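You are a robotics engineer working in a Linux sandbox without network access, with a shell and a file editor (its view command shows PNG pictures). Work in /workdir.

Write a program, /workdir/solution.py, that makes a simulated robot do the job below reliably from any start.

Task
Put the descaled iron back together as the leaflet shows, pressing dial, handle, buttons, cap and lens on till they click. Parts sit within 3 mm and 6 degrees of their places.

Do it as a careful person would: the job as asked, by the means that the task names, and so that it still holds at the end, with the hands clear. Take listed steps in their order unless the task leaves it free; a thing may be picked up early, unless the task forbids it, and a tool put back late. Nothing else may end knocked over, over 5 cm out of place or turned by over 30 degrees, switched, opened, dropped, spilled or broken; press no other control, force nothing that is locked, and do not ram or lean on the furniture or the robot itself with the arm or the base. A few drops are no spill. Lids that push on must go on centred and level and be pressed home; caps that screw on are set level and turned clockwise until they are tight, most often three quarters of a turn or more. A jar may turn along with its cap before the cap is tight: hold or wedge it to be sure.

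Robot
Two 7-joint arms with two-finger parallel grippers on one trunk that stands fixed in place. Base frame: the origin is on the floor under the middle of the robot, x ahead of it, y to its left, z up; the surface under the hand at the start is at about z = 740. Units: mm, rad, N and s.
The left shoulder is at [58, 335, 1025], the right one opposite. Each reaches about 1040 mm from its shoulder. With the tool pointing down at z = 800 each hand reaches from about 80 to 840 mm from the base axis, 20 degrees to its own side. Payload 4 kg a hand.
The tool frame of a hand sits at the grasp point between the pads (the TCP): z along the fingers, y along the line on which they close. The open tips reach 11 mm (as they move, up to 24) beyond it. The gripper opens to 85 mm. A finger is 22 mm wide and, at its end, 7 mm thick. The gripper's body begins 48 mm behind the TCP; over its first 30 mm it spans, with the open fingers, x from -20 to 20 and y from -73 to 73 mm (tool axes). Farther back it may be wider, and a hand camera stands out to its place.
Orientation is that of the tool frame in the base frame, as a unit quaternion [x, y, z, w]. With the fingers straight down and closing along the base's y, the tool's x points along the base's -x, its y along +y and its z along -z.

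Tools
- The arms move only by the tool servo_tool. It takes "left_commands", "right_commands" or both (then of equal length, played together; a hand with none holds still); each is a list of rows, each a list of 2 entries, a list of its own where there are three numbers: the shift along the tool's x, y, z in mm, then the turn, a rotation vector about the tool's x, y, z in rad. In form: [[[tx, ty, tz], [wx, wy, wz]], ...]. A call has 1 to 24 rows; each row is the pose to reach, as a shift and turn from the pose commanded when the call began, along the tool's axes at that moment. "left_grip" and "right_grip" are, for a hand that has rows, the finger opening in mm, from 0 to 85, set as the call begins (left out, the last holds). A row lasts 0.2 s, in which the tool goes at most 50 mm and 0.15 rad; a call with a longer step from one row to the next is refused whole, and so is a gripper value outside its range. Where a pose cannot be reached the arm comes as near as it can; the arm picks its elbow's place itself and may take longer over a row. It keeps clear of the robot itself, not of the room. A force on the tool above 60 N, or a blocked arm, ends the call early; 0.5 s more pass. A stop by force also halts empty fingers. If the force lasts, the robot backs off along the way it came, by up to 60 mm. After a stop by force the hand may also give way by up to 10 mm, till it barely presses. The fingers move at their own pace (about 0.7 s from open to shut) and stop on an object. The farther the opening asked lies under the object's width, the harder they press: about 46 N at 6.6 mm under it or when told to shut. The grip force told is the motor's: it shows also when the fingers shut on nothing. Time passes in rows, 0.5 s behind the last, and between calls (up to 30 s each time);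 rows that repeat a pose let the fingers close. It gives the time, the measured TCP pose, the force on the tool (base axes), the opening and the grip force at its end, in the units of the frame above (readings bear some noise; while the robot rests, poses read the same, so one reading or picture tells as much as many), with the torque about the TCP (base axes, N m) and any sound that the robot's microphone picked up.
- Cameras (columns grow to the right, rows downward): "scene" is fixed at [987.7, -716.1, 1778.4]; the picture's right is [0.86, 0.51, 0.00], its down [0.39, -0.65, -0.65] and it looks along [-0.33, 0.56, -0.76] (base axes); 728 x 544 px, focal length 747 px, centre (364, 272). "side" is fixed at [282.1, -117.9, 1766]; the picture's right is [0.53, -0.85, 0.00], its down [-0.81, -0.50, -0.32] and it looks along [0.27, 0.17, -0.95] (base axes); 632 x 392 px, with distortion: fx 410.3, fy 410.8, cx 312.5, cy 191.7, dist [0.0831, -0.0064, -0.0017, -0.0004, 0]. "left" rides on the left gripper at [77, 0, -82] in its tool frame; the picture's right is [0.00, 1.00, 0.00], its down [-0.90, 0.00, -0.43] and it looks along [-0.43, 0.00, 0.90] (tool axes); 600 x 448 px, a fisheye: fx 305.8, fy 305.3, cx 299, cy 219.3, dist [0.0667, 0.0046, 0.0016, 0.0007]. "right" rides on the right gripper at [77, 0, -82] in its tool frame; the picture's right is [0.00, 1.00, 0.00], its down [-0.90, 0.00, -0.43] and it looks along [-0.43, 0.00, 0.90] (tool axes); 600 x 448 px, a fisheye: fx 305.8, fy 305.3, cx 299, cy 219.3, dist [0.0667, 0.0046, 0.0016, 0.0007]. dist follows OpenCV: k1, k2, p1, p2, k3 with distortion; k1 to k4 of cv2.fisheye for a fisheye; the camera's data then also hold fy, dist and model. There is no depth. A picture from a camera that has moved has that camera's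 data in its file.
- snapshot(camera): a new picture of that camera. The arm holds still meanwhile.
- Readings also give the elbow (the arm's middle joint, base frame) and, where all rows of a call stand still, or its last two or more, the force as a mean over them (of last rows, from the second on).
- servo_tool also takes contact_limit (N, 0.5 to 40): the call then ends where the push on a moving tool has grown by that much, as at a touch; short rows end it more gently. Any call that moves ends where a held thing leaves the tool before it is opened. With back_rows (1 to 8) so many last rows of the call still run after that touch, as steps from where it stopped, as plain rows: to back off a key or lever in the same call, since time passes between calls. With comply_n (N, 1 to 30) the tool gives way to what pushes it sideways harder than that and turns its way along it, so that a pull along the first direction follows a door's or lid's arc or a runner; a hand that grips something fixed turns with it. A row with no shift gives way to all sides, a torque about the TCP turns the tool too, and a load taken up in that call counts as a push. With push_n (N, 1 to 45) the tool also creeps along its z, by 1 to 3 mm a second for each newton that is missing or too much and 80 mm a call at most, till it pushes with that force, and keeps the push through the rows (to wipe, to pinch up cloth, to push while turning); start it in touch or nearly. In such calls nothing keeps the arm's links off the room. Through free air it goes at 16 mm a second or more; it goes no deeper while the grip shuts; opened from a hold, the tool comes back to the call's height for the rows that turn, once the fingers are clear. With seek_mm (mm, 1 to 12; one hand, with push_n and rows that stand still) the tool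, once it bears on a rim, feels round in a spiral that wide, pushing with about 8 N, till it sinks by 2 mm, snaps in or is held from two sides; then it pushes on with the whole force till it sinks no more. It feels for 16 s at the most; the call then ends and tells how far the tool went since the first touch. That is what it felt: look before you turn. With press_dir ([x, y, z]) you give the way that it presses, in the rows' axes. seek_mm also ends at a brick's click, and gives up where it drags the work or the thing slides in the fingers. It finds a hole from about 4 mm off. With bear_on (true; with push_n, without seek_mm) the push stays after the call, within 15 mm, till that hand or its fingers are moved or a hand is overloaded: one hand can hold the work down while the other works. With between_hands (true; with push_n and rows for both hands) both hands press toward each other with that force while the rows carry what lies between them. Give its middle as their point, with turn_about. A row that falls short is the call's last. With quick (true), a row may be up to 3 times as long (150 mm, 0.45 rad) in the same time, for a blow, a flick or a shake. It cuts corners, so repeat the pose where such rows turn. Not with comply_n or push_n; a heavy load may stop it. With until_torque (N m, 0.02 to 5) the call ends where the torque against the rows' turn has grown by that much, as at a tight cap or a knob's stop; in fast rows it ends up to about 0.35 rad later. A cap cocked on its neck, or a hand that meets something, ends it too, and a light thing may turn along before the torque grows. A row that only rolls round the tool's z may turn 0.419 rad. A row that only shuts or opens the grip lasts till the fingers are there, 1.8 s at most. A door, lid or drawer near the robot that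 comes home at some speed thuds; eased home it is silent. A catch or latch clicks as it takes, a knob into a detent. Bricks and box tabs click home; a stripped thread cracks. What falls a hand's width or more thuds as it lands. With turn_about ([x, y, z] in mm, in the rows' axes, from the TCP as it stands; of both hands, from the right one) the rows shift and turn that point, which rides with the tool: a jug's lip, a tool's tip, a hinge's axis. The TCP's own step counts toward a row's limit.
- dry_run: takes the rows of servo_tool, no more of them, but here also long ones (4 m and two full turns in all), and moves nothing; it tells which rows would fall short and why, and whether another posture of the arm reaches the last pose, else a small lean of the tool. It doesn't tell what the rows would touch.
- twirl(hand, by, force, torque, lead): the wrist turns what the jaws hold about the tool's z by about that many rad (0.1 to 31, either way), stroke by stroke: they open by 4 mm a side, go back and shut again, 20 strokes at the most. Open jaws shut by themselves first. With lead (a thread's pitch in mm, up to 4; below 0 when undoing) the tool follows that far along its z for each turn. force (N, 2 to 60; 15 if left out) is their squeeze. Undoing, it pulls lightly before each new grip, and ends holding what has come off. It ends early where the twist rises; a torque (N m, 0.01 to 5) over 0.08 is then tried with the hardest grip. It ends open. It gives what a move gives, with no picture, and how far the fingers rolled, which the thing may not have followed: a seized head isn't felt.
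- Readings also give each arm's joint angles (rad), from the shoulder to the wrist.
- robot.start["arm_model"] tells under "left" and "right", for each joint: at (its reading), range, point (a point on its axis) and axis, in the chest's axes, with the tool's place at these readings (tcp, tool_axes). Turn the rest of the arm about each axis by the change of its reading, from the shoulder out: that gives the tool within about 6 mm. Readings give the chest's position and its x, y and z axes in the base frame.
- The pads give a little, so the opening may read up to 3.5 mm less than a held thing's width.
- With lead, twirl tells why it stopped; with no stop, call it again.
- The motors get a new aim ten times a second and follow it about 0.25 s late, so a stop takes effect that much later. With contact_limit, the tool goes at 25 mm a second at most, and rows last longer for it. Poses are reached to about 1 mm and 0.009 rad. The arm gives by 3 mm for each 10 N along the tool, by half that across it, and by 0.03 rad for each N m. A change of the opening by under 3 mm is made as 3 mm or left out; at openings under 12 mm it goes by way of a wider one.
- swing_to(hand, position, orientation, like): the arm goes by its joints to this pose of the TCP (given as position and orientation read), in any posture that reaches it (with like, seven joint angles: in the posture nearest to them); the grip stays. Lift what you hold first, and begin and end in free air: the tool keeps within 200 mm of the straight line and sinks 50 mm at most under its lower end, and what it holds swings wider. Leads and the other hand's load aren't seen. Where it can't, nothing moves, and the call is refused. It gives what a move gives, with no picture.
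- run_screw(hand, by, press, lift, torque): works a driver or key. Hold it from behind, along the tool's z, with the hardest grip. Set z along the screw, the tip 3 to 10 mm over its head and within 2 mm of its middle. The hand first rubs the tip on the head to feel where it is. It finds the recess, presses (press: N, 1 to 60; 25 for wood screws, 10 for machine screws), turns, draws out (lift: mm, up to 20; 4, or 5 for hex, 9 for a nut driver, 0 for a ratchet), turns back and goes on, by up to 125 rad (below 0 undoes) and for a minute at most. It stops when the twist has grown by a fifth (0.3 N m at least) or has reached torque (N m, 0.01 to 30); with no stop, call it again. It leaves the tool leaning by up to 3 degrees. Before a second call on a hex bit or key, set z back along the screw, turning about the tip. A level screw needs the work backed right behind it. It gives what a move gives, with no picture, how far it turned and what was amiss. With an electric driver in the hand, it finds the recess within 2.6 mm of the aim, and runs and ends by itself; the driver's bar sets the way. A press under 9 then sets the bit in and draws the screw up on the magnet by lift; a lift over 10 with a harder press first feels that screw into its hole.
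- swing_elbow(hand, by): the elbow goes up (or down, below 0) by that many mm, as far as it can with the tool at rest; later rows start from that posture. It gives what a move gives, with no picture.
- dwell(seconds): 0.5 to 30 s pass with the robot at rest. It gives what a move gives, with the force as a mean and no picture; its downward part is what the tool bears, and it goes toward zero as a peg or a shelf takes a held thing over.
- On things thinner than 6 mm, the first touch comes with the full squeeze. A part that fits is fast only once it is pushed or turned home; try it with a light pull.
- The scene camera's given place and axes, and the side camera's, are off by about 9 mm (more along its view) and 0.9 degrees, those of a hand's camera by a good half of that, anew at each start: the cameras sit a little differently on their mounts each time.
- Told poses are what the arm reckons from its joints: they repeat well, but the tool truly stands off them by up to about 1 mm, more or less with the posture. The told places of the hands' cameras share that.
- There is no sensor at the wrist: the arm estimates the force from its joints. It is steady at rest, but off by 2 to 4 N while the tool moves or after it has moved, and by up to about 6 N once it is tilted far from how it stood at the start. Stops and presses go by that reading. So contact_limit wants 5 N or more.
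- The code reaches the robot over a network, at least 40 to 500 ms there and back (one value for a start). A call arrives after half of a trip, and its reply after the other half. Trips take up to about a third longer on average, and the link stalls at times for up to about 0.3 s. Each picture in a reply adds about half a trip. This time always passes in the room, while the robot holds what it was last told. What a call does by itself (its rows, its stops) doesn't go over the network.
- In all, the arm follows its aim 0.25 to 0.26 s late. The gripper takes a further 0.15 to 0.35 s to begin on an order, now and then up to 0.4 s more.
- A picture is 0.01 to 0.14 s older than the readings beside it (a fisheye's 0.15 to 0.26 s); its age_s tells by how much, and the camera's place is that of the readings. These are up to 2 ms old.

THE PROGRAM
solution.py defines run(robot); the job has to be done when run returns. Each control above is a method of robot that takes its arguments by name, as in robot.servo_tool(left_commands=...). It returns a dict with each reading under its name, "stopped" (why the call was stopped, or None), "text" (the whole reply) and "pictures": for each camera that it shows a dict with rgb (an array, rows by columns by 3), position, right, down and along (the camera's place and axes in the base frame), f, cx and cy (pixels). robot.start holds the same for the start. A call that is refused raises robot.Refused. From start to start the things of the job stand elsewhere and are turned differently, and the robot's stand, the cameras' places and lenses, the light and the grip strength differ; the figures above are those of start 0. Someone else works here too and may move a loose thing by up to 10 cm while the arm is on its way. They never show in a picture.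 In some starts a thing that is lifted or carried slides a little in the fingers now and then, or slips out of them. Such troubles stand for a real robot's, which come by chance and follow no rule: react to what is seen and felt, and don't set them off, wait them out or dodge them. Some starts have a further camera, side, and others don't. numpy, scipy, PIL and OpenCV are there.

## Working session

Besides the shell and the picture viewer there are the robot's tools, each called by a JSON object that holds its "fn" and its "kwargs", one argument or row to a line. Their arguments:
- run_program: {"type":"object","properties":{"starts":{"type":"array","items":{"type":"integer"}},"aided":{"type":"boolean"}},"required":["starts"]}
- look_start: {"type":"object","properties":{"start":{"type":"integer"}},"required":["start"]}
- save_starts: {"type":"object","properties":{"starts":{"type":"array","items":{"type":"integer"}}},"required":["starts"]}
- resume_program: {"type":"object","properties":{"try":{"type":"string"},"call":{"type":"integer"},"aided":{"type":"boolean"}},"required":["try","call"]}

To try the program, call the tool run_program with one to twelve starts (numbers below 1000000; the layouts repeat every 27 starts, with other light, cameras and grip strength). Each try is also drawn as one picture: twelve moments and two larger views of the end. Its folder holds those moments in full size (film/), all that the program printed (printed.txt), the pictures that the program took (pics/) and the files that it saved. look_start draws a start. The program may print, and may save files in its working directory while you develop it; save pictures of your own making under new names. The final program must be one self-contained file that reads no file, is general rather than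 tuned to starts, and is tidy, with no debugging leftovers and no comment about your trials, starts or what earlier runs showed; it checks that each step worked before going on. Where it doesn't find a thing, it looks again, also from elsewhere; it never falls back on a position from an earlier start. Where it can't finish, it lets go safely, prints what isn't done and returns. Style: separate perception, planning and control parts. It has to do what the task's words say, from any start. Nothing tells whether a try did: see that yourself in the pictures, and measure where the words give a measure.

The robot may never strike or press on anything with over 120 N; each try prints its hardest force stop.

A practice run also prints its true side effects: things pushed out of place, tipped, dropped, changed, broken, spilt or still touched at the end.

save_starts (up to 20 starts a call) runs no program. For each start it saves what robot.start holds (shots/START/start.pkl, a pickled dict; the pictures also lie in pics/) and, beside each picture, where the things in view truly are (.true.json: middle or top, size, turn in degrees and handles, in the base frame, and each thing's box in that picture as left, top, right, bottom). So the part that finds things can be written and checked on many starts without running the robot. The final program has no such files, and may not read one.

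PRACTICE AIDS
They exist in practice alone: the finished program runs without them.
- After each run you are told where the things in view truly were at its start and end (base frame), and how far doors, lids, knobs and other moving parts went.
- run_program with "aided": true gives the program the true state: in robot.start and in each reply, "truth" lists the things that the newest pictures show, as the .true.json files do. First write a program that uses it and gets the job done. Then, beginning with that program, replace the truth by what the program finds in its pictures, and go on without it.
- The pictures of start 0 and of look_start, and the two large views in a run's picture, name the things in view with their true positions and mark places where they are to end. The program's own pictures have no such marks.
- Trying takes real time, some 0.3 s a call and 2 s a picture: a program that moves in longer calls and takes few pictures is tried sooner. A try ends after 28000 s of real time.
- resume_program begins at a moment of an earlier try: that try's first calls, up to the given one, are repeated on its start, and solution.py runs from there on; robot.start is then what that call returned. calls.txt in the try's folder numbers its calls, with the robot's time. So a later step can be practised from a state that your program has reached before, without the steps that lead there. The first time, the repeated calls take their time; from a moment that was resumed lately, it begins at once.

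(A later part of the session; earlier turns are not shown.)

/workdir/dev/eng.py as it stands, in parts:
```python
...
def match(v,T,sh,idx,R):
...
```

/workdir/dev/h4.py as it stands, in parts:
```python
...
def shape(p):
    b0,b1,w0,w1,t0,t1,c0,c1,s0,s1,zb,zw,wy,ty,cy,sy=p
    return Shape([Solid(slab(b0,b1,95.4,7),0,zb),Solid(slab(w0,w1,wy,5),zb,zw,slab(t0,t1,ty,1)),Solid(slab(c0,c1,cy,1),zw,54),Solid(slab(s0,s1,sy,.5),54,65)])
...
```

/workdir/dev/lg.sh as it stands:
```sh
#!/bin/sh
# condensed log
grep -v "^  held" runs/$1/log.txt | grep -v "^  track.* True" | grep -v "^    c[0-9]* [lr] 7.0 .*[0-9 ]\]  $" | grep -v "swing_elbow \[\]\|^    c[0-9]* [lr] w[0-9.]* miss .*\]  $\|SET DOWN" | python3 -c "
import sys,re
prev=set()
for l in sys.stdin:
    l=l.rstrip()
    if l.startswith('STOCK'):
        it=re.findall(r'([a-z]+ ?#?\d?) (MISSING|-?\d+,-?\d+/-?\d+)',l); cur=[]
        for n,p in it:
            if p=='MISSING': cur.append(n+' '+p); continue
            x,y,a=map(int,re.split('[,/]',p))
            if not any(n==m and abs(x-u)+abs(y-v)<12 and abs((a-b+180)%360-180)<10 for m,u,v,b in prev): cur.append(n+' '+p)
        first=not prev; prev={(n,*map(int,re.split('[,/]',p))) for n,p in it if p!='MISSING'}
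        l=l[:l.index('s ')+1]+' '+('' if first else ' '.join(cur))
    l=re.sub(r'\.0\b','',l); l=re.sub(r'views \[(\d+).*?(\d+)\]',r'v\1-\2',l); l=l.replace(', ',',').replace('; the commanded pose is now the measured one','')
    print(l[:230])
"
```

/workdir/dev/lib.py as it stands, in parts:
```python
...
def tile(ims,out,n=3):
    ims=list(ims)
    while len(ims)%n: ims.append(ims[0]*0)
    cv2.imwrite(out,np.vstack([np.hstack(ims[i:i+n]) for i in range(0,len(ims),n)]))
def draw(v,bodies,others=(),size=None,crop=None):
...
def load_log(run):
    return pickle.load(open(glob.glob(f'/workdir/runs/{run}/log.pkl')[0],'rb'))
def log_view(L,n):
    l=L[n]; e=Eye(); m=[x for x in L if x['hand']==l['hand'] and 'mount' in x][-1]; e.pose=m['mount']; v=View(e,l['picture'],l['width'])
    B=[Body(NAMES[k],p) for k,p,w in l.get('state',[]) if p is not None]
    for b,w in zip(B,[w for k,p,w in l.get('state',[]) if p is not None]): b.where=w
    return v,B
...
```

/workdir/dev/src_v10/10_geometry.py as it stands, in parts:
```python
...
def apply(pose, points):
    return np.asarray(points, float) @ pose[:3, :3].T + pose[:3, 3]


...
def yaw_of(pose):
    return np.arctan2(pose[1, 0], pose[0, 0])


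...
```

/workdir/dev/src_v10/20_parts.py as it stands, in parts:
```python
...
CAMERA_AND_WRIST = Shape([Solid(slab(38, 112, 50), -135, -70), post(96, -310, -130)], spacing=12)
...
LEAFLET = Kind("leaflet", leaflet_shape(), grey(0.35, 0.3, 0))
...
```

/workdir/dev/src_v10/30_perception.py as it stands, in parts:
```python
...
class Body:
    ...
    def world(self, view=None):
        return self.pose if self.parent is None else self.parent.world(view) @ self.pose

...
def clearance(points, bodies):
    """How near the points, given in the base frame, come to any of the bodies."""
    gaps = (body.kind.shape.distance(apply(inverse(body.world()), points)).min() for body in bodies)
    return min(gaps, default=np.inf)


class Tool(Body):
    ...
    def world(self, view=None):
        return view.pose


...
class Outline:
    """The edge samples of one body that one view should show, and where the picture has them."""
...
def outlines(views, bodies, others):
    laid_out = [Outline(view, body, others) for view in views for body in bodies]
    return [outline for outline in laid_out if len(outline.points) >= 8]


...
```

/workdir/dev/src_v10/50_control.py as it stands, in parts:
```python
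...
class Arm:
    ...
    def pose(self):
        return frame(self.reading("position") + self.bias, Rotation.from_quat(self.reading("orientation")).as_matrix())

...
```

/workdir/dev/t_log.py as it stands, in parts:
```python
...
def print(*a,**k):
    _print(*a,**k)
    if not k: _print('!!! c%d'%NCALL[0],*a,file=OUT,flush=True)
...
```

{"fn": "run_program", "kwargs": {
  "starts": [14,15,16,17,18,19]
}}

```text
start 14: the program ran to its end; ended at 1166 s after 573 calls; force stops 0; side effects: none; picture: runs/033_start14/film.png
truly, at the start (base frame, mm): steel iron soleplate middle [586.0, 16.0, 762.0], turned -105.0 degrees; cream thermostat middle [462.0, -216.0, 759.0], turned 121.0 degrees; red steam seal middle [332.0, 212.0, 756.0], turned -114.0 degrees; dark heat skirt middle [577.0, 229.0, 748.0], turned -6.0 degrees; teal water tank middle [649.0, -189.0, 767.0], turned -103.0 degrees; white heel rest middle [623.0, 426.0, 772.0], turned 33.0 degrees; white piston pump middle [432.0, -14.0, 777.0], turned -81.0 degrees; white piston pump middle [439.0, -63.0, 777.0], turned -81.0 degrees; green anti-scale rod middle [447.0, -114.0, 796.0], turned -81.0 degrees; yellow heat dial middle [629.0, -426.0, 747.0], turned -166.0 degrees; iron handle middle [384.0, 199.0, 755.0], turned -90.0 degrees; blue pump button middle [362.0, -184.0, 747.0], turned 39.0 degrees; blue pump button middle [413.0, -272.0, 747.0], turned 48.0 degrees; white filler cap middle [602.0, -301.0, 748.0], turned 103.0 degrees; orange pilot lens middle [489.0, -447.0, 747.0], turned 47.0 degrees; wooden parts rack middle [435.0, -38.0, 760.0], turned -81.0 degrees
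truly, at the end (base frame, mm): steel iron soleplate middle [586.0, 16.0, 762.0], turned -105.0 degrees; cream thermostat middle [597.0, 54.0, 767.0], turned 75.0 degrees; red steam seal middle [574.0, -31.0, 764.0], turned -144.0 degrees; dark heat skirt middle [587.0, 19.0, 764.0], turned -105.0 degrees; teal water tank middle [575.0, -27.0, 799.0], turned -105.0 degrees; white heel rest middle [611.0, 104.0, 804.0], turned -105.0 degrees; white piston pump middle [594.0, -6.0, 827.0], turned -90.0 degrees; white piston pump middle [570.0, 1.0, 827.0], turned -61.0 degrees; green anti-scale rod middle [574.0, -32.0, 820.0], turned -27.0 degrees; yellow heat dial middle [597.0, 54.0, 783.0], turned -76.0 degrees; iron handle middle [593.0, 38.0, 841.0], turned -105.0 degrees; blue pump button middle [570.0, 1.0, 857.0], turned 83.0 degrees; blue pump button middle [594.0, -5.0, 857.0], turned 2.0 degrees; white filler cap middle [566.0, -61.0, 804.0], turned 178.0 degrees; orange pilot lens middle [611.0, 104.0, 857.0], turned 62.0 degrees
The iron is back together.

start 15: the program ran to its end; ended at 1830 s after 875 calls; force stops 0; side effects: none; picture: runs/033_start15/film.png
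truly, at the start (base frame, mm): steel iron soleplate middle [653.0, 66.0, 762.0], turned -92.0 degrees; cream thermostat middle [674.0, -94.0, 759.0], turned 95.0 degrees; red steam seal middle [553.0, 355.0, 756.0], turned 31.0 degrees; dark heat skirt middle [626.0, 265.0, 748.0], turned 0.0 degrees; teal water tank middle [564.0, -306.0, 767.0], turned -18.0 degrees; white heel rest middle [746.0, 385.0, 772.0], turned -115.0 degrees; white piston pump middle [455.0, 85.0, 777.0], turned -90.0 degrees; white piston pump middle [455.0, 35.0, 777.0], turned -90.0 degrees; green anti-scale rod middle [455.0, -16.0, 796.0], turned -90.0 degrees; yellow heat dial middle [525.0, -180.0, 747.0], turned 31.0 degrees; iron handle middle [468.0, 314.0, 755.0], turned -93.0 degrees; blue pump button middle [500.0, -35.0, 747.0], turned 169.0 degrees; blue pump button middle [612.0, -159.0, 747.0], turned -31.0 degrees; white filler cap middle [561.0, -57.0, 748.0], turned 86.0 degrees; orange pilot lens middle [400.0, -262.0, 747.0], turned -51.0 degrees; wooden parts rack middle [455.0, 60.0, 760.0], turned -90.0 degrees
truly, at the end (base frame, mm): steel iron soleplate middle [653.0, 67.0, 762.0], turned -92.0 degrees; cream thermostat middle [655.0, 105.0, 767.0], turned 89.0 degrees; red steam seal middle [651.0, 18.0, 764.0], turned -11.0 degrees; dark heat skirt middle [653.0, 69.0, 764.0], turned -92.0 degrees; teal water tank middle [652.0, 23.0, 799.0], turned -91.0 degrees; white heel rest middle [657.0, 158.0, 804.0], turned -92.0 degrees; white piston pump middle [665.0, 48.0, 827.0], turned -74.0 degrees; white piston pump middle [640.0, 49.0, 827.0], turned -47.0 degrees; green anti-scale rod middle [652.0, 19.0, 820.0], turned -122.0 degrees; yellow heat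 dial middle [655.0, 105.0, 783.0], turned -16.0 degrees; iron handle middle [655.0, 89.0, 841.0], turned -92.0 degrees; blue pump button middle [640.0, 49.0, 857.0], turned 17.0 degrees; blue pump button middle [665.0, 48.0, 857.0], turned -19.0 degrees; white filler cap middle [651.0, -11.0, 804.0], turned -161.0 degrees; orange pilot lens middle [657.0, 158.0, 857.0], turned -22.0 degrees
Setback: the left arm stopped in row 2 (left hand): the held thing left the tool; the commanded pose is now the measured one.
Setback: the handle does not go home.
Setback: the left arm stopped in row 2 (left hand): the held thing left the tool; the commanded pose is now the measured one.
Setback: the right arm stopped in row 12 (right hand): the held thing left the tool; the commanded pose is now the measured one.
The iron is back together.

start 16: the program ran to its end; ended at 2106 s after 926 calls; force stops 0; side effects: none; picture: runs/033_start16/film.png
truly, at the start (base frame, mm): steel iron soleplate middle [524.0, 1.0, 762.0], turned -89.0 degrees; cream thermostat middle [428.0, -232.0, 759.0], turned -106.0 degrees; red steam seal middle [676.0, -93.0, 756.0], turned -98.0 degrees; dark heat skirt middle [577.0, 233.0, 748.0], turned 13.0 degrees; teal water tank middle [668.0, -252.0, 767.0], turned -19.0 degrees; white heel rest middle [736.0, 440.0, 772.0], turned 42.0 degrees; white piston pump middle [426.0, -36.0, 777.0], turned -88.0 degrees; white piston pump middle [427.0, -86.0, 777.0], turned -88.0 degrees; green anti-scale rod middle [429.0, -137.0, 796.0], turned -88.0 degrees; yellow heat dial middle [520.0, -426.0, 747.0], turned 93.0 degrees; iron handle middle [408.0, 253.0, 755.0], turned -96.0 degrees; blue pump button middle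 [643.0, 40.0, 747.0], turned 8.0 degrees; blue pump button middle [363.0, -206.0, 747.0], turned 136.0 degrees; white filler cap middle [650.0, -153.0, 748.0], turned -148.0 degrees; orange pilot lens middle [564.0, -321.0, 747.0], turned -161.0 degrees; wooden parts rack middle [427.0, -61.0, 760.0], turned -88.0 degrees
truly, at the end (base frame, mm): steel iron soleplate middle [525.0, 2.0, 762.0], turned -89.0 degrees; cream thermostat middle [525.0, 42.0, 767.0], turned -88.0 degrees; red steam seal middle [526.0, -47.0, 764.0], turned -82.0 degrees; dark heat skirt middle [525.0, 5.0, 764.0], turned -89.0 degrees; teal water tank middle [525.0, -41.0, 799.0], turned -89.0 degrees; white heel rest middle [523.0, 94.0, 804.0], turned -89.0 degrees; white piston pump middle [537.0, -16.0, 827.0], turned -90.0 degrees; white piston pump middle [512.0, -16.0, 827.0], turned -119.0 degrees; green anti-scale rod middle [428.0, -137.0, 796.0], turned -88.0 degrees; yellow heat dial middle [525.0, 42.0, 783.0], turned -177.0 degrees; iron handle middle [589.0, -97.0, 755.0], turned 46.0 degrees; blue pump button middle [643.0, 40.0, 747.0], turned 8.0 degrees; blue pump button middle [363.0, -206.0, 747.0], turned 136.0 degrees; white filler cap middle [650.0, -153.0, 748.0], turned -148.0 degrees; orange pilot lens middle [564.0, -321.0, 747.0], turned -161.0 degrees
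Setback: the thermostat is not where it was.
Setback: the handle does not go home.
Setback: the soleplate is not where it was.
Setback: the soleplate is not where it was.
Setback: the soleplate is not where it was.
Setback: the soleplate is not where it was.
Setback: the soleplate is not where it was.
Setback: the soleplate is not where it was.
Setback: the soleplate is not where it was.
Not done: handle, button, button, rod, cap, lens.

start 17: the program ran to its end; ended at 1147 s after 542 calls; force stops 0; side effects: none; picture: runs/033_start17/film.png
truly, at the start (base frame, mm): steel iron soleplate middle [665.0, 14.0, 762.0], turned -104.0 degrees; cream thermostat middle [445.0, -133.0, 759.0], turned 111.0 degrees; red steam seal middle [497.0, -189.0, 756.0], turned 101.0 degrees; dark heat skirt middle [623.0, 279.0, 748.0], turned 3.0 degrees; teal water tank middle [696.0, -188.0, 767.0], turned 94.0 degrees; white heel rest middle [698.0, 461.0, 772.0], turned -158.0 degrees; white piston pump middle [435.0, 151.0, 777.0], turned -93.0 degrees; white piston pump middle [432.0, 101.0, 777.0], turned -93.0 degrees; green anti-scale rod middle [430.0, 50.0, 796.0], turned -93.0 degrees; yellow heat dial middle [529.0, -323.0, 747.0], turned -141.0 degrees; iron handle middle [501.0, 448.0, 755.0], turned -87.0 degrees; blue pump button middle [503.0, 112.0, 747.0], turned 109.0 degrees; blue pump button middle [416.0, -191.0, 747.0], turned -118.0 degrees; white filler cap middle [536.0, -173.0, 748.0], turned 65.0 degrees; orange pilot lens middle [491.0, -66.0, 747.0], turned -112.0 degrees; wooden parts rack middle [433.0, 126.0, 760.0], turned -93.0 degrees
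truly, at the end (base frame, mm): steel iron soleplate middle [666.0, 14.0, 762.0], turned -104.0 degrees; cream thermostat middle [677.0, 52.0, 767.0], turned 77.0 degrees; red steam seal middle [655.0, -33.0, 764.0], turned 116.0 degrees; dark heat skirt middle [667.0, 16.0, 764.0], turned -104.0 degrees; teal water tank middle [656.0, -29.0, 799.0], turned -104.0 degrees; white heel rest middle [689.0, 102.0, 804.0], turned -104.0 degrees; white piston pump middle [675.0, -8.0, 827.0], turned -89.0 degrees; white piston pump middle [651.0, -2.0, 827.0], turned -74.0 degrees; green anti-scale rod middle [655.0, -34.0, 820.0], turned -59.0 degrees; yellow heat dial middle [677.0, 52.0, 783.0], turned -79.0 degrees; iron handle middle [673.0, 35.0, 841.0], turned -104.0 degrees; blue pump button middle [675.0, -8.0, 857.0], turned 65.0 degrees; blue pump button middle [650.0, -2.0, 857.0], turned -72.0 degrees; white filler cap middle [648.0, -63.0, 804.0], turned 126.0 degrees; orange pilot lens middle [689.0, 101.0, 857.0], turned -80.0 degrees
The iron is back together.

start 18: the program ran to its end; ended at 1250 s after 605 calls; force stops 0; side effects: none; picture: runs/033_start18/film.png
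truly, at the start (base frame, mm): steel iron soleplate middle [570.0, 47.0, 762.0], turned -90.0 degrees; cream thermostat middle [414.0, -184.0, 759.0], turned 164.0 degrees; red steam seal middle [354.0, 23.0, 756.0], turned 70.0 degrees; dark heat skirt middle [563.0, 308.0, 748.0], turned 27.0 degrees; teal water tank middle [573.0, -186.0, 767.0], turned 161.0 degrees; white heel rest middle [589.0, 506.0, 772.0], turned 93.0 degrees; white piston pump middle [439.0, -16.0, 777.0], turned -91.0 degrees; white piston pump middle [438.0, -66.0, 777.0], turned -91.0 degrees; green anti-scale rod middle [437.0, -117.0, 796.0], turned -91.0 degrees; yellow heat dial middle [442.0, -261.0, 747.0], turned 80.0 degrees; iron handle middle [388.0, 195.0, 755.0], turned -86.0 degrees; blue pump button middle [654.0, -33.0, 747.0], turned 39.0 degrees; blue pump button middle [637.0, -317.0, 747.0], turned 120.0 degrees; white filler cap middle [455.0, -330.0, 748.0], turned -116.0 degrees; orange pilot lens middle [487.0, -118.0, 747.0], turned 112.0 degrees; wooden parts rack middle [439.0, -41.0, 760.0], turned -91.0 degrees
truly, at the end (base frame, mm): steel iron soleplate middle [570.0, 47.0, 762.0], turned -90.0 degrees; cream thermostat middle [570.0, 86.0, 767.0], turned -90.0 degrees; red steam seal middle [570.0, -2.0, 764.0], turned 84.0 degrees; dark heat skirt middle [570.0, 49.0, 764.0], turned -90.0 degrees; teal water tank middle [571.0, 3.0, 799.0], turned -89.0 degrees; white heel rest middle [571.0, 138.0, 804.0], turned -90.0 degrees; white piston pump middle [583.0, 28.0, 827.0], turned -74.0 degrees; white piston pump middle [558.0, 28.0, 827.0], turned -59.0 degrees; green anti-scale rod middle [571.0, -2.0, 820.0], turned -133.0 degrees; yellow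 heat dial middle [570.0, 86.0, 783.0], turned 155.0 degrees; iron handle middle [571.0, 69.0, 841.0], turned -90.0 degrees; blue pump button middle [584.0, 28.0, 857.0], turned 69.0 degrees; blue pump button middle [559.0, 28.0, 857.0], turned 121.0 degrees; white filler cap middle [572.0, -32.0, 804.0], turned -73.0 degrees; orange pilot lens middle [571.0, 138.0, 857.0], turned 97.0 degrees
Setback: the right arm stopped in row 2 (right hand): the held thing left the tool; the commanded pose is now the measured one.
The iron is back together.

start 19: the program ran to its end; ended at 1618 s after 726 calls; force stops 0; side effects: none; picture: runs/033_start19/film.png
truly, at the start (base frame, mm): steel iron soleplate middle [612.0, -34.0, 762.0], turned 98.0 degrees; cream thermostat middle [456.0, -353.0, 759.0], turned 47.0 degrees; red steam seal middle [466.0, -73.0, 756.0], turned 41.0 degrees; dark heat skirt middle [682.0, 181.0, 748.0], turned 0.0 degrees; teal water tank middle [599.0, -261.0, 767.0], turned -9.0 degrees; white heel rest middle [754.0, 315.0, 772.0], turned 68.0 degrees; white piston pump middle [505.0, -15.0, 777.0], turned -90.0 degrees; white piston pump middle [505.0, -65.0, 777.0], turned -90.0 degrees; green anti-scale rod middle [505.0, -116.0, 796.0], turned -90.0 degrees; yellow heat dial middle [795.0, -363.0, 747.0], turned 157.0 degrees; iron handle middle [502.0, 259.0, 755.0], turned 89.0 degrees; blue pump button middle [471.0, -216.0, 747.0], turned -157.0 degrees; blue pump button middle [747.0, -133.0, 747.0], turned 118.0 degrees; white filler cap middle [767.0, -296.0, 748.0], turned 52.0 degrees; orange pilot lens middle [702.0, -478.0, 747.0], turned -102.0 degrees; wooden parts rack middle [505.0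, -40.0, 760.0], turned -90.0 degrees
truly, at the end (base frame, mm): steel iron soleplate middle [613.0, -35.0, 762.0], turned 98.0 degrees; cream thermostat middle [619.0, -73.0, 767.0], turned 98.0 degrees; red steam seal middle [606.0, 14.0, 764.0], turned 78.0 degrees; dark heat skirt middle [614.0, -37.0, 764.0], turned 98.0 degrees; teal water tank middle [608.0, 10.0, 799.0], turned 97.0 degrees; white heel rest middle [626.0, -124.0, 804.0], turned 97.0 degrees; white piston pump middle [624.0, -14.0, 827.0], turned -144.0 degrees; green anti-scale rod middle [608.0, 14.0, 820.0], turned -128.0 degrees; yellow heat dial middle [619.0, -73.0, 783.0], turned -104.0 degrees; iron handle middle [617.0, -56.0, 841.0], turned 97.0 degrees; blue pump button middle [624.0, -14.0, 857.0], turned -164.0 degrees; blue pump button middle [599.0, -17.0, 857.0], turned 111.0 degrees; white filler cap middle [604.0, 44.0, 804.0], turned -15.0 degrees; orange pilot lens middle [626.0, -124.0, 857.0], turned -65.0 degrees
Setback: the dial is not where it was.
Setback: the handle does not go home.
The iron is back together.
```

```bash
cd /workdir; sh dev/lg.sh 033_start16 | cut -c1-200 | grep -v "^    c" | tail -90
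```

```text
STOCK [0,11] 141s 
STEP thermostat c41
## thermostat right cost8 tilt-0 early2 c41 t78
  track thermostat [12,13] None [0. 0. 0. 0. 0. 0.] sup0
!!! c47 Setback: the thermostat is not where it was.
STOCK [14,23] 49s ther 372,-297/79
STEP thermostat c89
## thermostat right cost8 tilt-0 early2 c89 t196
  FEEL thermostat True calls 1 gap2.3 off 0 0 right
  PRESS thermostat x0 gap1 click False right tilt-0 c111
STEP seal c122
## seal right cost0 tilt-7 early0 c122 t287
  GAUGE seal 0.3
  FEEL seal True calls 9 gap0.8 off -0.3 0.5 right
  PRESS seal x0 gap1 click False right tilt-7 c150
STEP skirt c161
## skirt right cost28 tilt-14 early8 c161 t355
  FEEL skirt True calls 1 gap8 off 0 -0 right
  PRESS skirt x-5 gap1.5 click False right tilt-7 c185
STEP tank c199
## tank right cost0 tilt-0 early0 c199 t432
  FEEL tank True calls 1 gap0.3 off 0 0 right
  PRESS tank x-8 gap1.2 click False right tilt7 c219
STEP heel rest c231
## heel rest left cost0 tilt-7 early0 c231 t496
  FEEL heel rest True calls 1 gap-0.5 off 0 0 left
  PRESS heel rest x0 gap0.4 click False left tilt-7 c253
STEP dial c263
## dial right cost0 tilt-0 early0 c263 t593
  GAUGE dial 1.3
  FEEL dial True calls 2 gap0.1 off 0 0 right
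  PRESS dial x0 gap1.2 click True right tilt-7 c286
STEP pump c298
## pump right cost0 tilt-0 early0 c298 t686
  GAUGE pump 0.7
  FEEL pump True calls 7 gap0.2 off 0 -0 right
  PRESS pump x0 gap1.1 click False right tilt-0 c324
STEP pump c334
## pump right cost0 tilt-0 early0 c334 t745
  GAUGE pump 0.4
  FEEL pump True calls 10 gap1.7 off -0 0 right
  PRESS pump x0 gap1.4 click False right tilt-0 c363
STEP handle c375
## handle right cost0 tilt-7 early0 c375 t811
  FEEL handle True calls 1 gap1 off 0 0 right
  PRESS handle x-42 gap1.4 click False right tilt7 c396
  PRESS handle x-52 gap1.4 click False right tilt7 c411
!!! c426 Setback: the handle does not go home.
STOCK [79,88] 113s 
STEP heel rest c465
## handle right cost3 tilt7 early0 c465 t972
## heel rest left cost0 tilt-0 early0 c486 t1047
  FEEL heel rest True calls 1 gap-0.8 off 0 0 left
  PRESS heel rest x0 gap0.5 click False left tilt7 c510
STEP handle c520
## handle right cost5 tilt7 early0 c520 t1121
  track soleplate [102] None [0. 0. 0. 0. 0. 0.] sup0
!!! c536 Setback: the soleplate is not where it was.
STOCK [104,113] 107s hand 590,-100/45
STEP handle c582
## handle right cost4 tilt7 early0 c582 t1245
  track soleplate [117] None [0. 0. 0. 0. 0. 0.] sup0
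!!! c599 Setback: the soleplate is not where it was.
STOCK [119,128] 77s 
STEP handle c646
## handle right cost3 tilt7 early0 c646 t1400
  track soleplate [132] None [0. 0. 0. 0. 0. 0.] sup0
!!! c662 Setback: the soleplate is not where it was.
STOCK [134,143] 74s 
STEP handle c709
## handle right cost5 tilt7 early0 c709 t1553
  track soleplate [147] None [0. 0. 0. 0. 0. 0.] sup0
!!! c726 Setback: the soleplate is not where it was.
STOCK [149,158] 76s 
STEP handle c773
## handle right cost6 tilt7 early0 c773 t1707
  track soleplate [162] None [0. 0. 0. 0. 0. 0.] sup0
!!! c789 Setback: the soleplate is not where it was.
STOCK [164,173] 80s 
STEP handle c835
## handle right cost6 tilt7 early0 c835 t1859
  track soleplate [177] None [0. 0. 0. 0. 0. 0.] sup0
!!! c851 Setback: the soleplate is not where it was.
STOCK [179,188] 82s 
STEP handle c899
## handle right cost7 tilt7 early0 c899 t2015
  track soleplate [192] None [0. 0. 0. 0. 0. 0.] sup0
!!! c916 Setback: the soleplate is not where it was.
!!! c926 Not done: handle,button,button,rod,cap,lens.
END c926 t2105 cpu895 rss847
```

View /workdir/runs/033_start16/film.png

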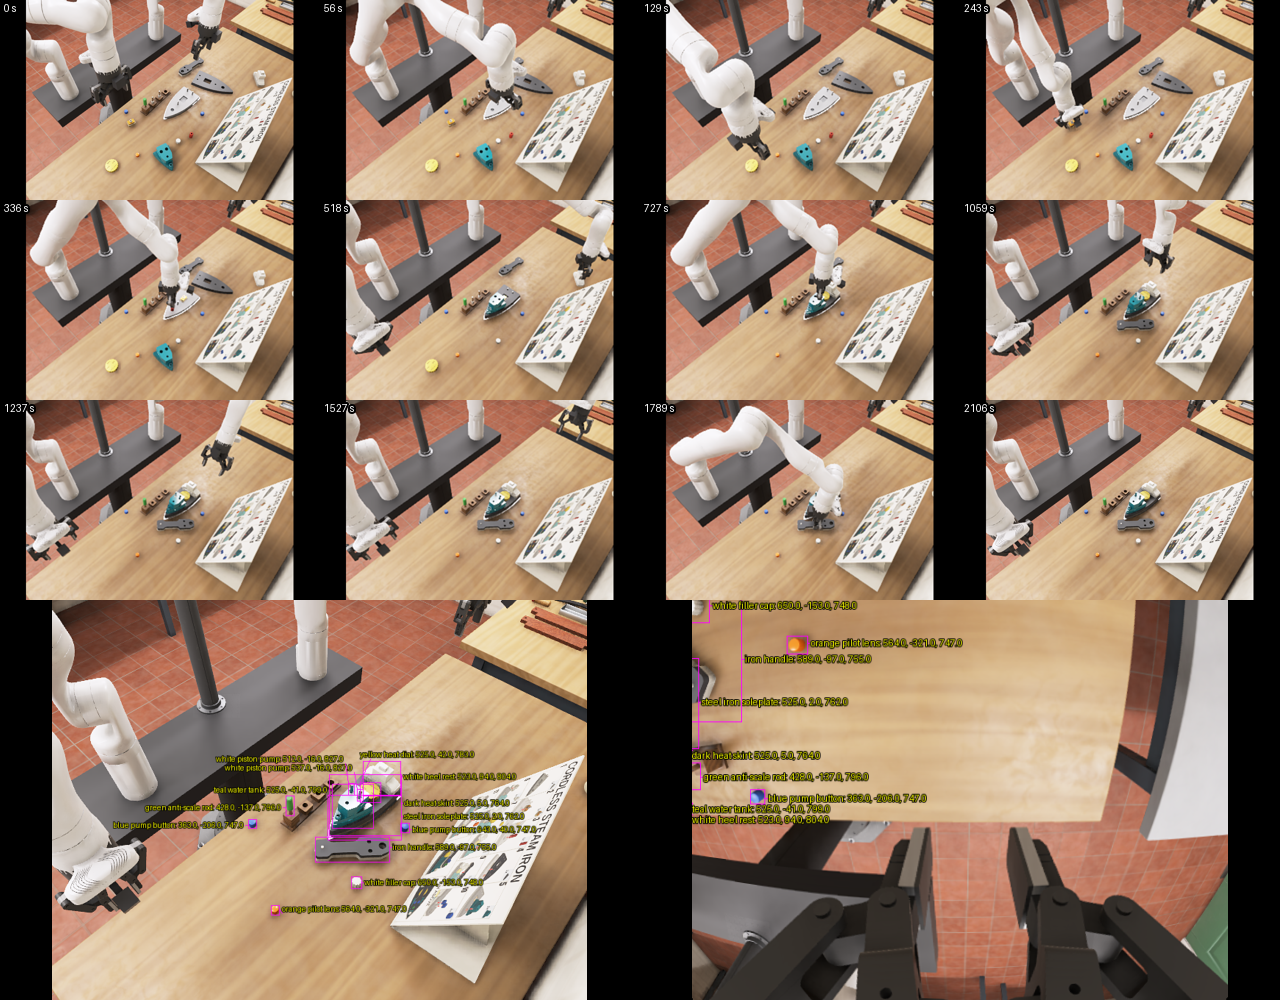

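```bash
cd /workdir; cat dev/lib.py | head -80; grep -n -A14 "^STEP handle c520" runs/033_start16/log.txt | cut -c1-220; grep -n -A8 "^STEP handle c375" runs/033_start16/log.txt | cut -c1-220; grep "^STOCK" runs/033_start16/log.txt | head -5
```

```text
import glob,pickle,sys,time
for _f in sorted(glob.glob('/workdir/src/*.py')): exec(compile(open(_f).read() ,_f,'exec'))
np.set_printoptions(suppress=True,linewidth=170,precision=2)
KN={'soleplate':SOLEPLATE,'rack':RACK,'thermostat':THERMOSTAT,'seal':SEAL,'skirt':SKIRT,'tank':TANK,'rest':HEEL,'dial':DIAL,'pump':PUMP,'handle':HANDLE,'button':BUTTON,'rod':ROD,'lens':LENS,'cap':CAP}
def truth_bodies(T):
    out=[]
    for t in T:
        k=KN.get(t['name'].split()[-1])
        if k is None: continue
        if any(b.kind is k and np.linalg.norm(b.pose[:2,3]-t['centre'][:2])<8 for b in out): continue
        out.append(Body(k,level(*t['centre'][:2],t['foot_top_z'][0],np.radians(t['yaw']))@frame((76*(k is RACK),0,0))))
    return out
def survey_data(s):
    L,T=pickle.load(open(glob.glob(f'/workdir/runs/00[89]_start{s}/log.pkl')[0],'rb'))
    eyes={h:Eye() for h in HANDS}
    return eyes,[View(eyes[h],p,w) for h,p,w in L],truth_bodies(T)
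def tile(ims,out,n=3):
    ims=list(ims)
    while len(ims)%n: ims.append(ims[0]*0)
    cv2.imwrite(out,np.vstack([np.hstack(ims[i:i+n]) for i in range(0,len(ims),n)]))
def draw(v,bodies,others=(),size=None,crop=None):
    O=outlines([v],bodies,{*others,*bodies}); im=(v.rgb[:,:,::-1]*255).astype('u1')
    uv=np.vstack([o.pixels for o in O]) if O else np.zeros((0,2))
    if size is None: A=np.array([[1.,0,0],[0,1,0]]); sz=(600,448)
    else:
        u=uv if crop is None else v.project(apply(v.pose_of(crop),crop.kind.shape.corners))
        if not len(u): return np.zeros((size,size,3),'u1')
        lo,hi=u.min(0),u.max(0); c=(lo+hi)/2; s=size/((hi-lo).max()*1.15+(30 if crop else 0)); A=np.array([[s,0,size/2-s*c[0]],[0,s,size/2-s*c[1]]]); sz=(size,size)
    im=cv2.warpAffine(im,A,sz,flags=cv2.INTER_CUBIC)
    for u in uv@A[:,:2].T+A[:,2]: cv2.circle(im,tuple((u*16).round().astype(int)),10,(255,0,255),-1,cv2.LINE_AA,4)
    return im
NAMES={k.name:k for k in [*KN.values(),LEAFLET]}
NAMES.update({'%s#%d'%(n,i):k for n,r in globals().get("RESTS",{}).items() for i,k in enumerate(r)})
def load_log(run):
    return pickle.load(open(glob.glob(f'/workdir/runs/{run}/log.pkl')[0],'rb'))
def log_view(L,n):
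    l=L[n]; e=Eye(); m=[x for x in L if x['hand']==l['hand'] and 'mount' in x][-1]; e.pose=m['mount']; v=View(e,l['picture'],l['width'])
    B=[Body(NAMES[k],p) for k,p,w in l.get('state',[]) if p is not None]
    for b,w in zip(B,[w for k,p,w in l.get('state',[]) if p is not None]): b.where=w
    return v,B
class FakeArm:
    def __init__(s): s.eye=Eye(); s.clicks=0; s.load=None
def job_at(run,call):
    c=pickle.load(open(f'/workdir/runs/{run}/ckpt.pkl','rb'))[call]
    j=Job.__new__(Job); j.arms={h:FakeArm() for h in HANDS}; j.bench=Bench([a.eye for a in j.arms.values()])
    j.steps=[Step(k,j.bench.first(c_),frame(s)) for k,c_,s in STEPS]
    T=j.bench.things; ob=lambda i:None if i is None else T[i]
    for t,(pose,seat,par,frm) in zip(T,c['things']): t.pose,t.seat,t.parent,t.stand=pose,seat,ob(par),frm
    for a,(m,tint,bias,parked) in zip(j.arms.values(),c['eyes']): a.eye.pose,a.eye.table_tint=m,tint
    j.bench.table,j.first_stand,j.last_hand=c['table'],c['first_stand'],c['last_hand']
    for s,(seat,part,ins,done,ck) in zip(j.steps,c['steps']): s.seat,s.part,s.inserted,s.done=seat,ob(part),ins,done
    return j
289:STEP handle c520
290-## handle right cost5 tilt7 early0 c520 t1121
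291-  track handle [99] True [ 0.8 -0.3  0.   0.  -0.5  7.3] sup85
292-  track handle [99, 100] True [-0.1 -0.1 -0.  -0.   0.2  0.3] sup73
293-    c528 r 7.0 w42.3 miss [-0.9 -0.2 -1.1] z-1.1 F [2 1 0]  
294-    c529 r w28.3 miss [-0.6 -0.  -0.4] z-0.4 F [1 1 1]  
295-  held 101 [-0.3  0.3 -0.   0.3  1.9  0.2] sup75 w 28.3
296-  held 102 [ 0.   0.1  0.   0.   0.  -0.5] sup76 w 28.3
297-  track soleplate [102] None [0. 0. 0. 0. 0. 0.] sup0
298-!!! c536 Setback: the soleplate is not where it was.
299-  SET DOWN handle [590.8 -99.8]
300-  held 103 [-0.  -0.1 -0.   0.  -0.3  0.5] sup72 w 28.3
301-    c543 r 7.0 w28.3 miss [0.  0.5 8.1] z0.1 F [ 1  0 -1]  T
302-    c547 swing_elbow []
303-    c557 swing_elbow []
215:STEP handle c375
216-## handle right cost0 tilt-7 early0 c375 t811
217-    c377 swing_elbow []
218-  track handle [72] True [-2.   0.2  0.  -0.   0.3  2. ] sup96
219-  track handle [72, 73] True [0.1 0.1 0.1 0.1 0.6 0.2] sup93
220-    c383 r 7.0 w42.3 miss [ 0.4  0.1 -0.4] z-0.4 F [0 0 0]  
221-    c384 r w28.8 miss [ 0.3 -0.1  0. ] z0.0 F [1 1 0]  
222-  held 74 [-0.3  0.3  0.   0.3  3.   1.7] sup94 w 28.8
223-  held 75 [-0.   0.   0.  -0.   0.3  0.2] sup94 w 28.8
STOCK [0, 11] 141s dial 521,-426/0 skir 578,233/12 sole 524,0/-89 hand 407,251/-95 leaf 756,32/6 tank 668,-250/-19 heel 735,439/-137 rack 430,-137/-88 seal 677,-93/0 butt 643,40/0 butt 364,-206/0 ther 429,-232/74 lens 565,-321/0 cap 651,-152/0
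STOCK [14, 23] 49s dial 521,-426/0 skir 578,233/12 sole 524,0/-89 hand 408,251/-96 leaf 757,28/6 tank 668,-250/-19 heel 735,439/-137 rack 430,-137/-88 seal 677,-93/0 butt 643,40/0 butt 364,-206/0 ther 372,-297/79 lens 565,-321/0 cap 651,-152/0
STOCK [79, 88] 113s sole 526,2/-89 leaf 758,28/6 rack 428,-137/-88 butt 364,-206/0 butt 644,40/0 lens 565,-320/0 cap 651,-152/0
STOCK [104, 113] 107s sole 526,1/-89 hand 590,-100/45 leaf 759,27/6 rack 429,-136/-88 butt 364,-206/0 butt 644,40/0 lens 565,-320/0 cap 651,-152/0
STOCK [119, 128] 77s sole 525,1/-89 hand 591,-99/45 leaf 759,27/6 rack 428,-136/-88 butt 364,-206/0 butt 643,40/0 lens 565,-320/0 cap 651,-152/0
```

```bash
cd /workdir; cat > /tmp/v1.py <<'E'
exec(open('/workdir/dev/lib.py').read())
L=load_log('033_start16'); ims=[]
for n in (75,76,101,102,117,192):
    v,B=log_view(L,n); ims.append(draw(v,[b for b in B if b.where!='loose'],B))
    print(n,v.pose[:3,3],np.degrees(yaw_of(v.pose)),v.eye.world(v)[:3,3],[(b.kind.name,len(Outline(v,b,B).points)) for b in B if b.where!='loose'], clearance(v.eye.world(v)[None,:3,3],[b for b in B if b.kind is LEAFLET]))
tile(ims,'/workdir/v/a.png')
E
python3 /tmp/v1.py
```

```text
75 [525.68 -18.9  925.96] 90.96360303154098 [ 520.52   42.53 1007.78] [('dial', 0), ('skirt', 37), ('soleplate', 0), ('tank', 52), ('heel rest', 156), ('seal', 0), ('thermostat', 0), ('pump', 0), ('pump', 0), ('handle', 226)] 267.2840039641503
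76 [525.96  25.82 895.11] 90.43420788370392 [521.46  87.36 976.89] [('dial', 6), ('skirt', 100), ('soleplate', 0), ('tank', 63), ('heel rest', 36), ('seal', 0), ('thermostat', 0), ('pump', 0), ('pump', 0), ('handle', 225)] 236.39248387530074
101 [ 589.28 -101.07  812.5 ] 45.41099194338872 [642.38 -42.19 877.38] [('dial', 24), ('skirt', 169), ('soleplate', 239), ('tank', 393), ('heel rest', 0), ('seal', 0), ('thermostat', 0), ('pump', 46), ('pump', 13), ('handle', 278)] 136.88291506121755
102 [524.26  70.82 924.6 ] -88.68464637948199 [529.76  -8.35 989.38] [('dial', 0), ('skirt', 0), ('soleplate', 0), ('tank', 0), ('heel rest', 0), ('seal', 0), ('thermostat', 0), ('pump', 0), ('pump', 0), ('handle', 277)] 248.8822300154908
117 [525.81  71.39 926.7 ] -88.73419988534218 [531.62  -7.93 991.28] [('dial', 0), ('skirt', 1), ('soleplate', 0), ('tank', 0), ('heel rest', 0), ('seal', 0), ('thermostat', 0), ('pump', 0), ('pump', 0), ('handle', 295)] 250.77891509083418
192 [524.69  71.77 925.55] -88.99633790618084 [530.06  -7.46 990.27] [('dial', 0), ('skirt', 0), ('soleplate', 0), ('tank', 0), ('heel rest', 0), ('seal', 0), ('thermostat', 0), ('pump', 0), ('pump', 0), ('handle', 277)] 249.77048343953697
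```

View /workdir/v/a.png

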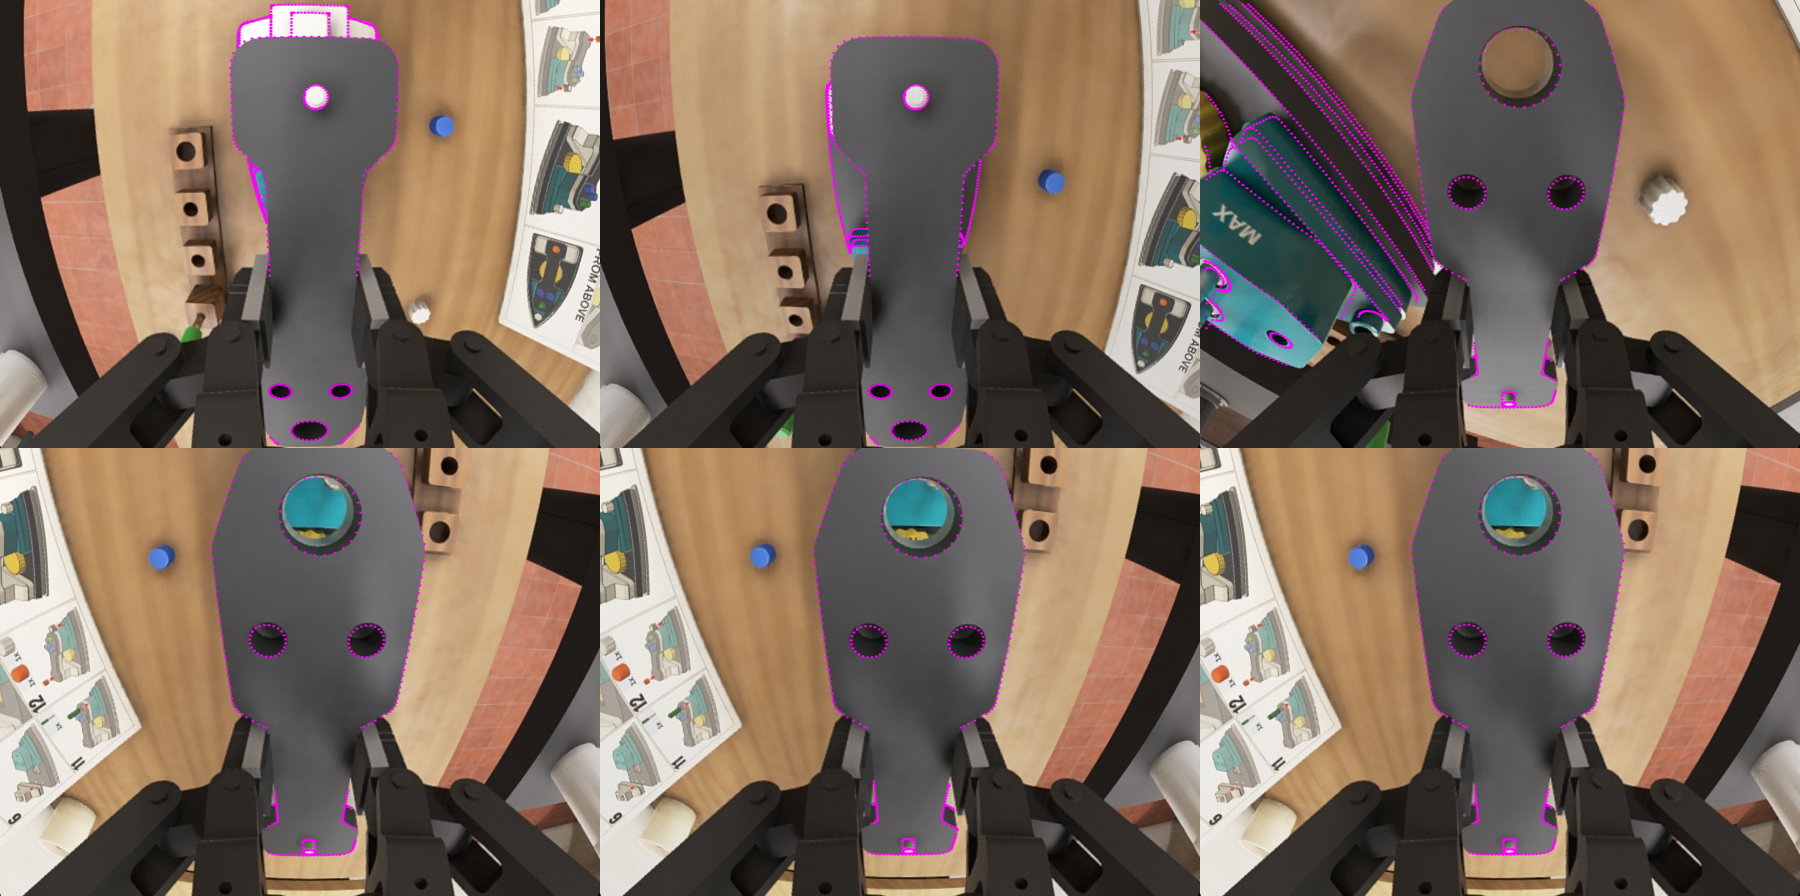

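```bash
cd /workdir; cat > /tmp/v2.py <<'E'
exec(open('/workdir/dev/lib.py').read())
import re,collections
R=collections.defaultdict(list); C=collections.defaultdict(list)
for run in sorted(glob.glob('/workdir/runs/03[13]_start*')):
    L=load_log(run.split('/')[-1]); prev=None
    for l in open(run+'/log.txt'):
        m=re.match(r'  track (\w+) \[(\d+)\] (\w+).*sup(\d+)',l)
        if m and prev==int(m[2]):
            v,B=log_view(L,prev); h=[b for b in B if b.where=='held'][0]
            n=sum(len(o.points) for o in outlines([v],[b for b in B if b.where=='iron'],B))
            R[h.kind.name].append((n,int(m[4])))
            C[h.kind.name].append(round(clearance(np.vstack([apply(h.pose,h.kind.shape.points),apply(v.pose,np.vstack([v.gripper.points,CAMERA_AND_WRIST.points]))]),[b for b in B if b.where=='loose'])))
        m=re.match(r'  held (\d+)',l); prev=int(m[1]) if m else None
for k in R: print(k,sorted(R[k])[:16],'clear',sorted(C[k])[:6])
E
python3 /tmp/v2.py
```

```text
thermostat [(555, 59), (561, 77), (646, 77), (650, 79), (660, 76), (660, 81), (666, 69), (668, 79), (669, 76), (675, 81), (696, 80), (700, 78)] clear [24, 36, 39, 44, 51, 58]
seal [(411, 59), (478, 59), (747, 83), (790, 68), (821, 73), (905, 67), (969, 70), (993, 73), (995, 74), (1012, 75), (1033, 78), (1045, 74)] clear [31, 31, 41, 41, 43, 53]
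skirt [(181, 91), (314, 78), (390, 71), (391, 74), (430, 66), (448, 68), (484, 73), (593, 61), (605, 67), (618, 71), (679, 64), (773, 69)] clear [7, 17, 20, 22, 29, 35]
tank [(313, 72), (329, 89), (357, 85), (371, 85), (381, 72), (395, 88), (610, 89), (657, 92), (815, 84), (844, 72), (879, 86)] clear [19, 26, 26, 38, 40, 52]
heel rest [(476, 79), (486, 71), (520, 67), (520, 76), (528, 83), (539, 74), (544, 63), (547, 78), (549, 87), (562, 77), (577, 79), (599, 74), (906, 68), (936, 71), (946, 78), (963, 73)] clear [47, 51, 62, 78, 80, 94]
dial [(893, 72), (921, 73), (1003, 65), (1005, 57), (1006, 63), (1042, 54), (1065, 64), (1081, 65), (1083, 50), (1087, 56), (1090, 53)] clear [57, 64, 79, 94, 95, 100]
pump [(1192, 71), (1291, 76), (1345, 75), (1455, 73), (1457, 69), (1476, 70), (1487, 75), (1503, 72), (1526, 74), (1532, 72), (1539, 73), (1544, 75), (1588, 66), (1639, 69), (1653, 68), (1701, 65)] clear [60, 73, 73, 76, 84, 88]
handle [(0, 0), (0, 0), (0, 0), (0, 0), (0, 0), (0, 0), (0, 0), (119, 85), (125, 81), (153, 83), (182, 88), (188, 82), (201, 83), (245, 68), (274, 84), (312, 64)] clear [78, 86, 87, 93, 97, 100]
button [(1191, 72), (1207, 81), (1218, 74), (1234, 79), (1259, 82), (1273, 77), (1278, 78), (1280, 74), (1294, 79), (1365, 68), (1368, 66), (1380, 81), (1384, 70), (1404, 70), (1511, 62), (1529, 68)] clear [64, 70, 75, 82, 87, 90]
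rod [(845, 88), (848, 81), (897, 88), (928, 81), (1233, 77), (1264, 81), (1520, 77), (1553, 78), (1587, 78), (1697, 83)] clear [109, 110, 116, 127, 128, 134]
lens [(795, 81), (1027, 69), (1148, 83), (1255, 84), (1272, 79), (1356, 79), (1391, 75), (1431, 79), (1625, 80), (1645, 75)] clear [115, 116, 128, 132, 134, 136]
cap [(1047, 78), (1220, 79), (1228, 82), (1241, 70), (1245, 83), (1260, 80), (1295, 67), (1303, 78), (1324, 73), (1585, 72), (1893, 73)] clear [112, 112, 113, 113, 113, 131]
```

```bash
cd /workdir; for s in 14 15 17 18 19; do echo "== $s"; sh dev/lg.sh 033_start$s | cut -c1-170 | grep -v "^    c\|^STEP\|GAUGE" | grep -v "FEEL.*True calls [1-9] \|^## .*cost[0-9] \|PRESS.*gap[-01]" ; done
```

```text
== 14
STOCK [0,11] 119s 
  FEEL seal True calls 10 gap1 off -0.3 0.5 right
## skirt right cost29 tilt-14 early10 c116 t235
  FEEL pump True calls 10 gap7 off 0 0 left
  FEEL cap False calls 17 gap7.6 off 0.2 -1.3 right
  FEEL cap True calls 10 gap1.1 off -0.9 0.3 right
!!! c573 The iron is back together.
END c573 t1166 cpu229 rss475
== 15
STOCK [0,11] 135s 
## thermostat right cost11 tilt-14 early2 c42 t72
## skirt left cost22 tilt-7 early6 c114 t228
!!! c125 Setback: the left arm stopped in row 2 (left hand): the held thing left the tool.
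STOCK [26,35] 48s 
## skirt left cost22 tilt-7 early6 c166 t320
!!! c426 Setback: the handle does not go home.
STOCK [79,88] 47s 
!!! c531 Setback: the left arm stopped in row 2 (left hand): the held thing left the tool.
STOCK [101,110] 88s hand 526,89/98
!!! c735 Setback: the right arm stopped in row 12 (right hand): the held thing left the tool.
STOCK [138,147] 95s cap 600,33/0
## cap right cost12 tilt-28 early0 c792 t1644
!!! c875 The iron is back together.
END c875 t1830 cpu576 rss805
== 17
STOCK [0,11] 139s 
## skirt left cost18 tilt-14 early6 c111 t246
!!! c542 The iron is back together.
END c542 t1146 cpu148 rss471
== 18
STOCK [0,11] 134s 
## skirt left cost20 tilt-7 early6 c111 t221
!!! c157 Setback: the right arm stopped in row 2 (right hand): the held thing left the tool.
STOCK [32,41] 42s 
  FEEL rod True calls 10 gap0.1 off 0 0 left
!!! c605 The iron is back together.
END c605 t1249 cpu346 rss554
== 19
STOCK [0,11] 124s 
## skirt left cost31 tilt-21 early10 c105 t242
  track dial [42,43] False [-45.6 -59.3  -0.    0.2  -0.4   0. ] sup95
!!! c218 Setback: the dial is not where it was.
STOCK [44,53] 70s dial 748,-422/0
!!! c418 Setback: the handle does not go home.
STOCK [79,88] 48s 
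## cap right cost11 tilt-7 early0 c651 t1456
!!! c726 The iron is back together.
END c726 t1617 cpu268 rss691
```

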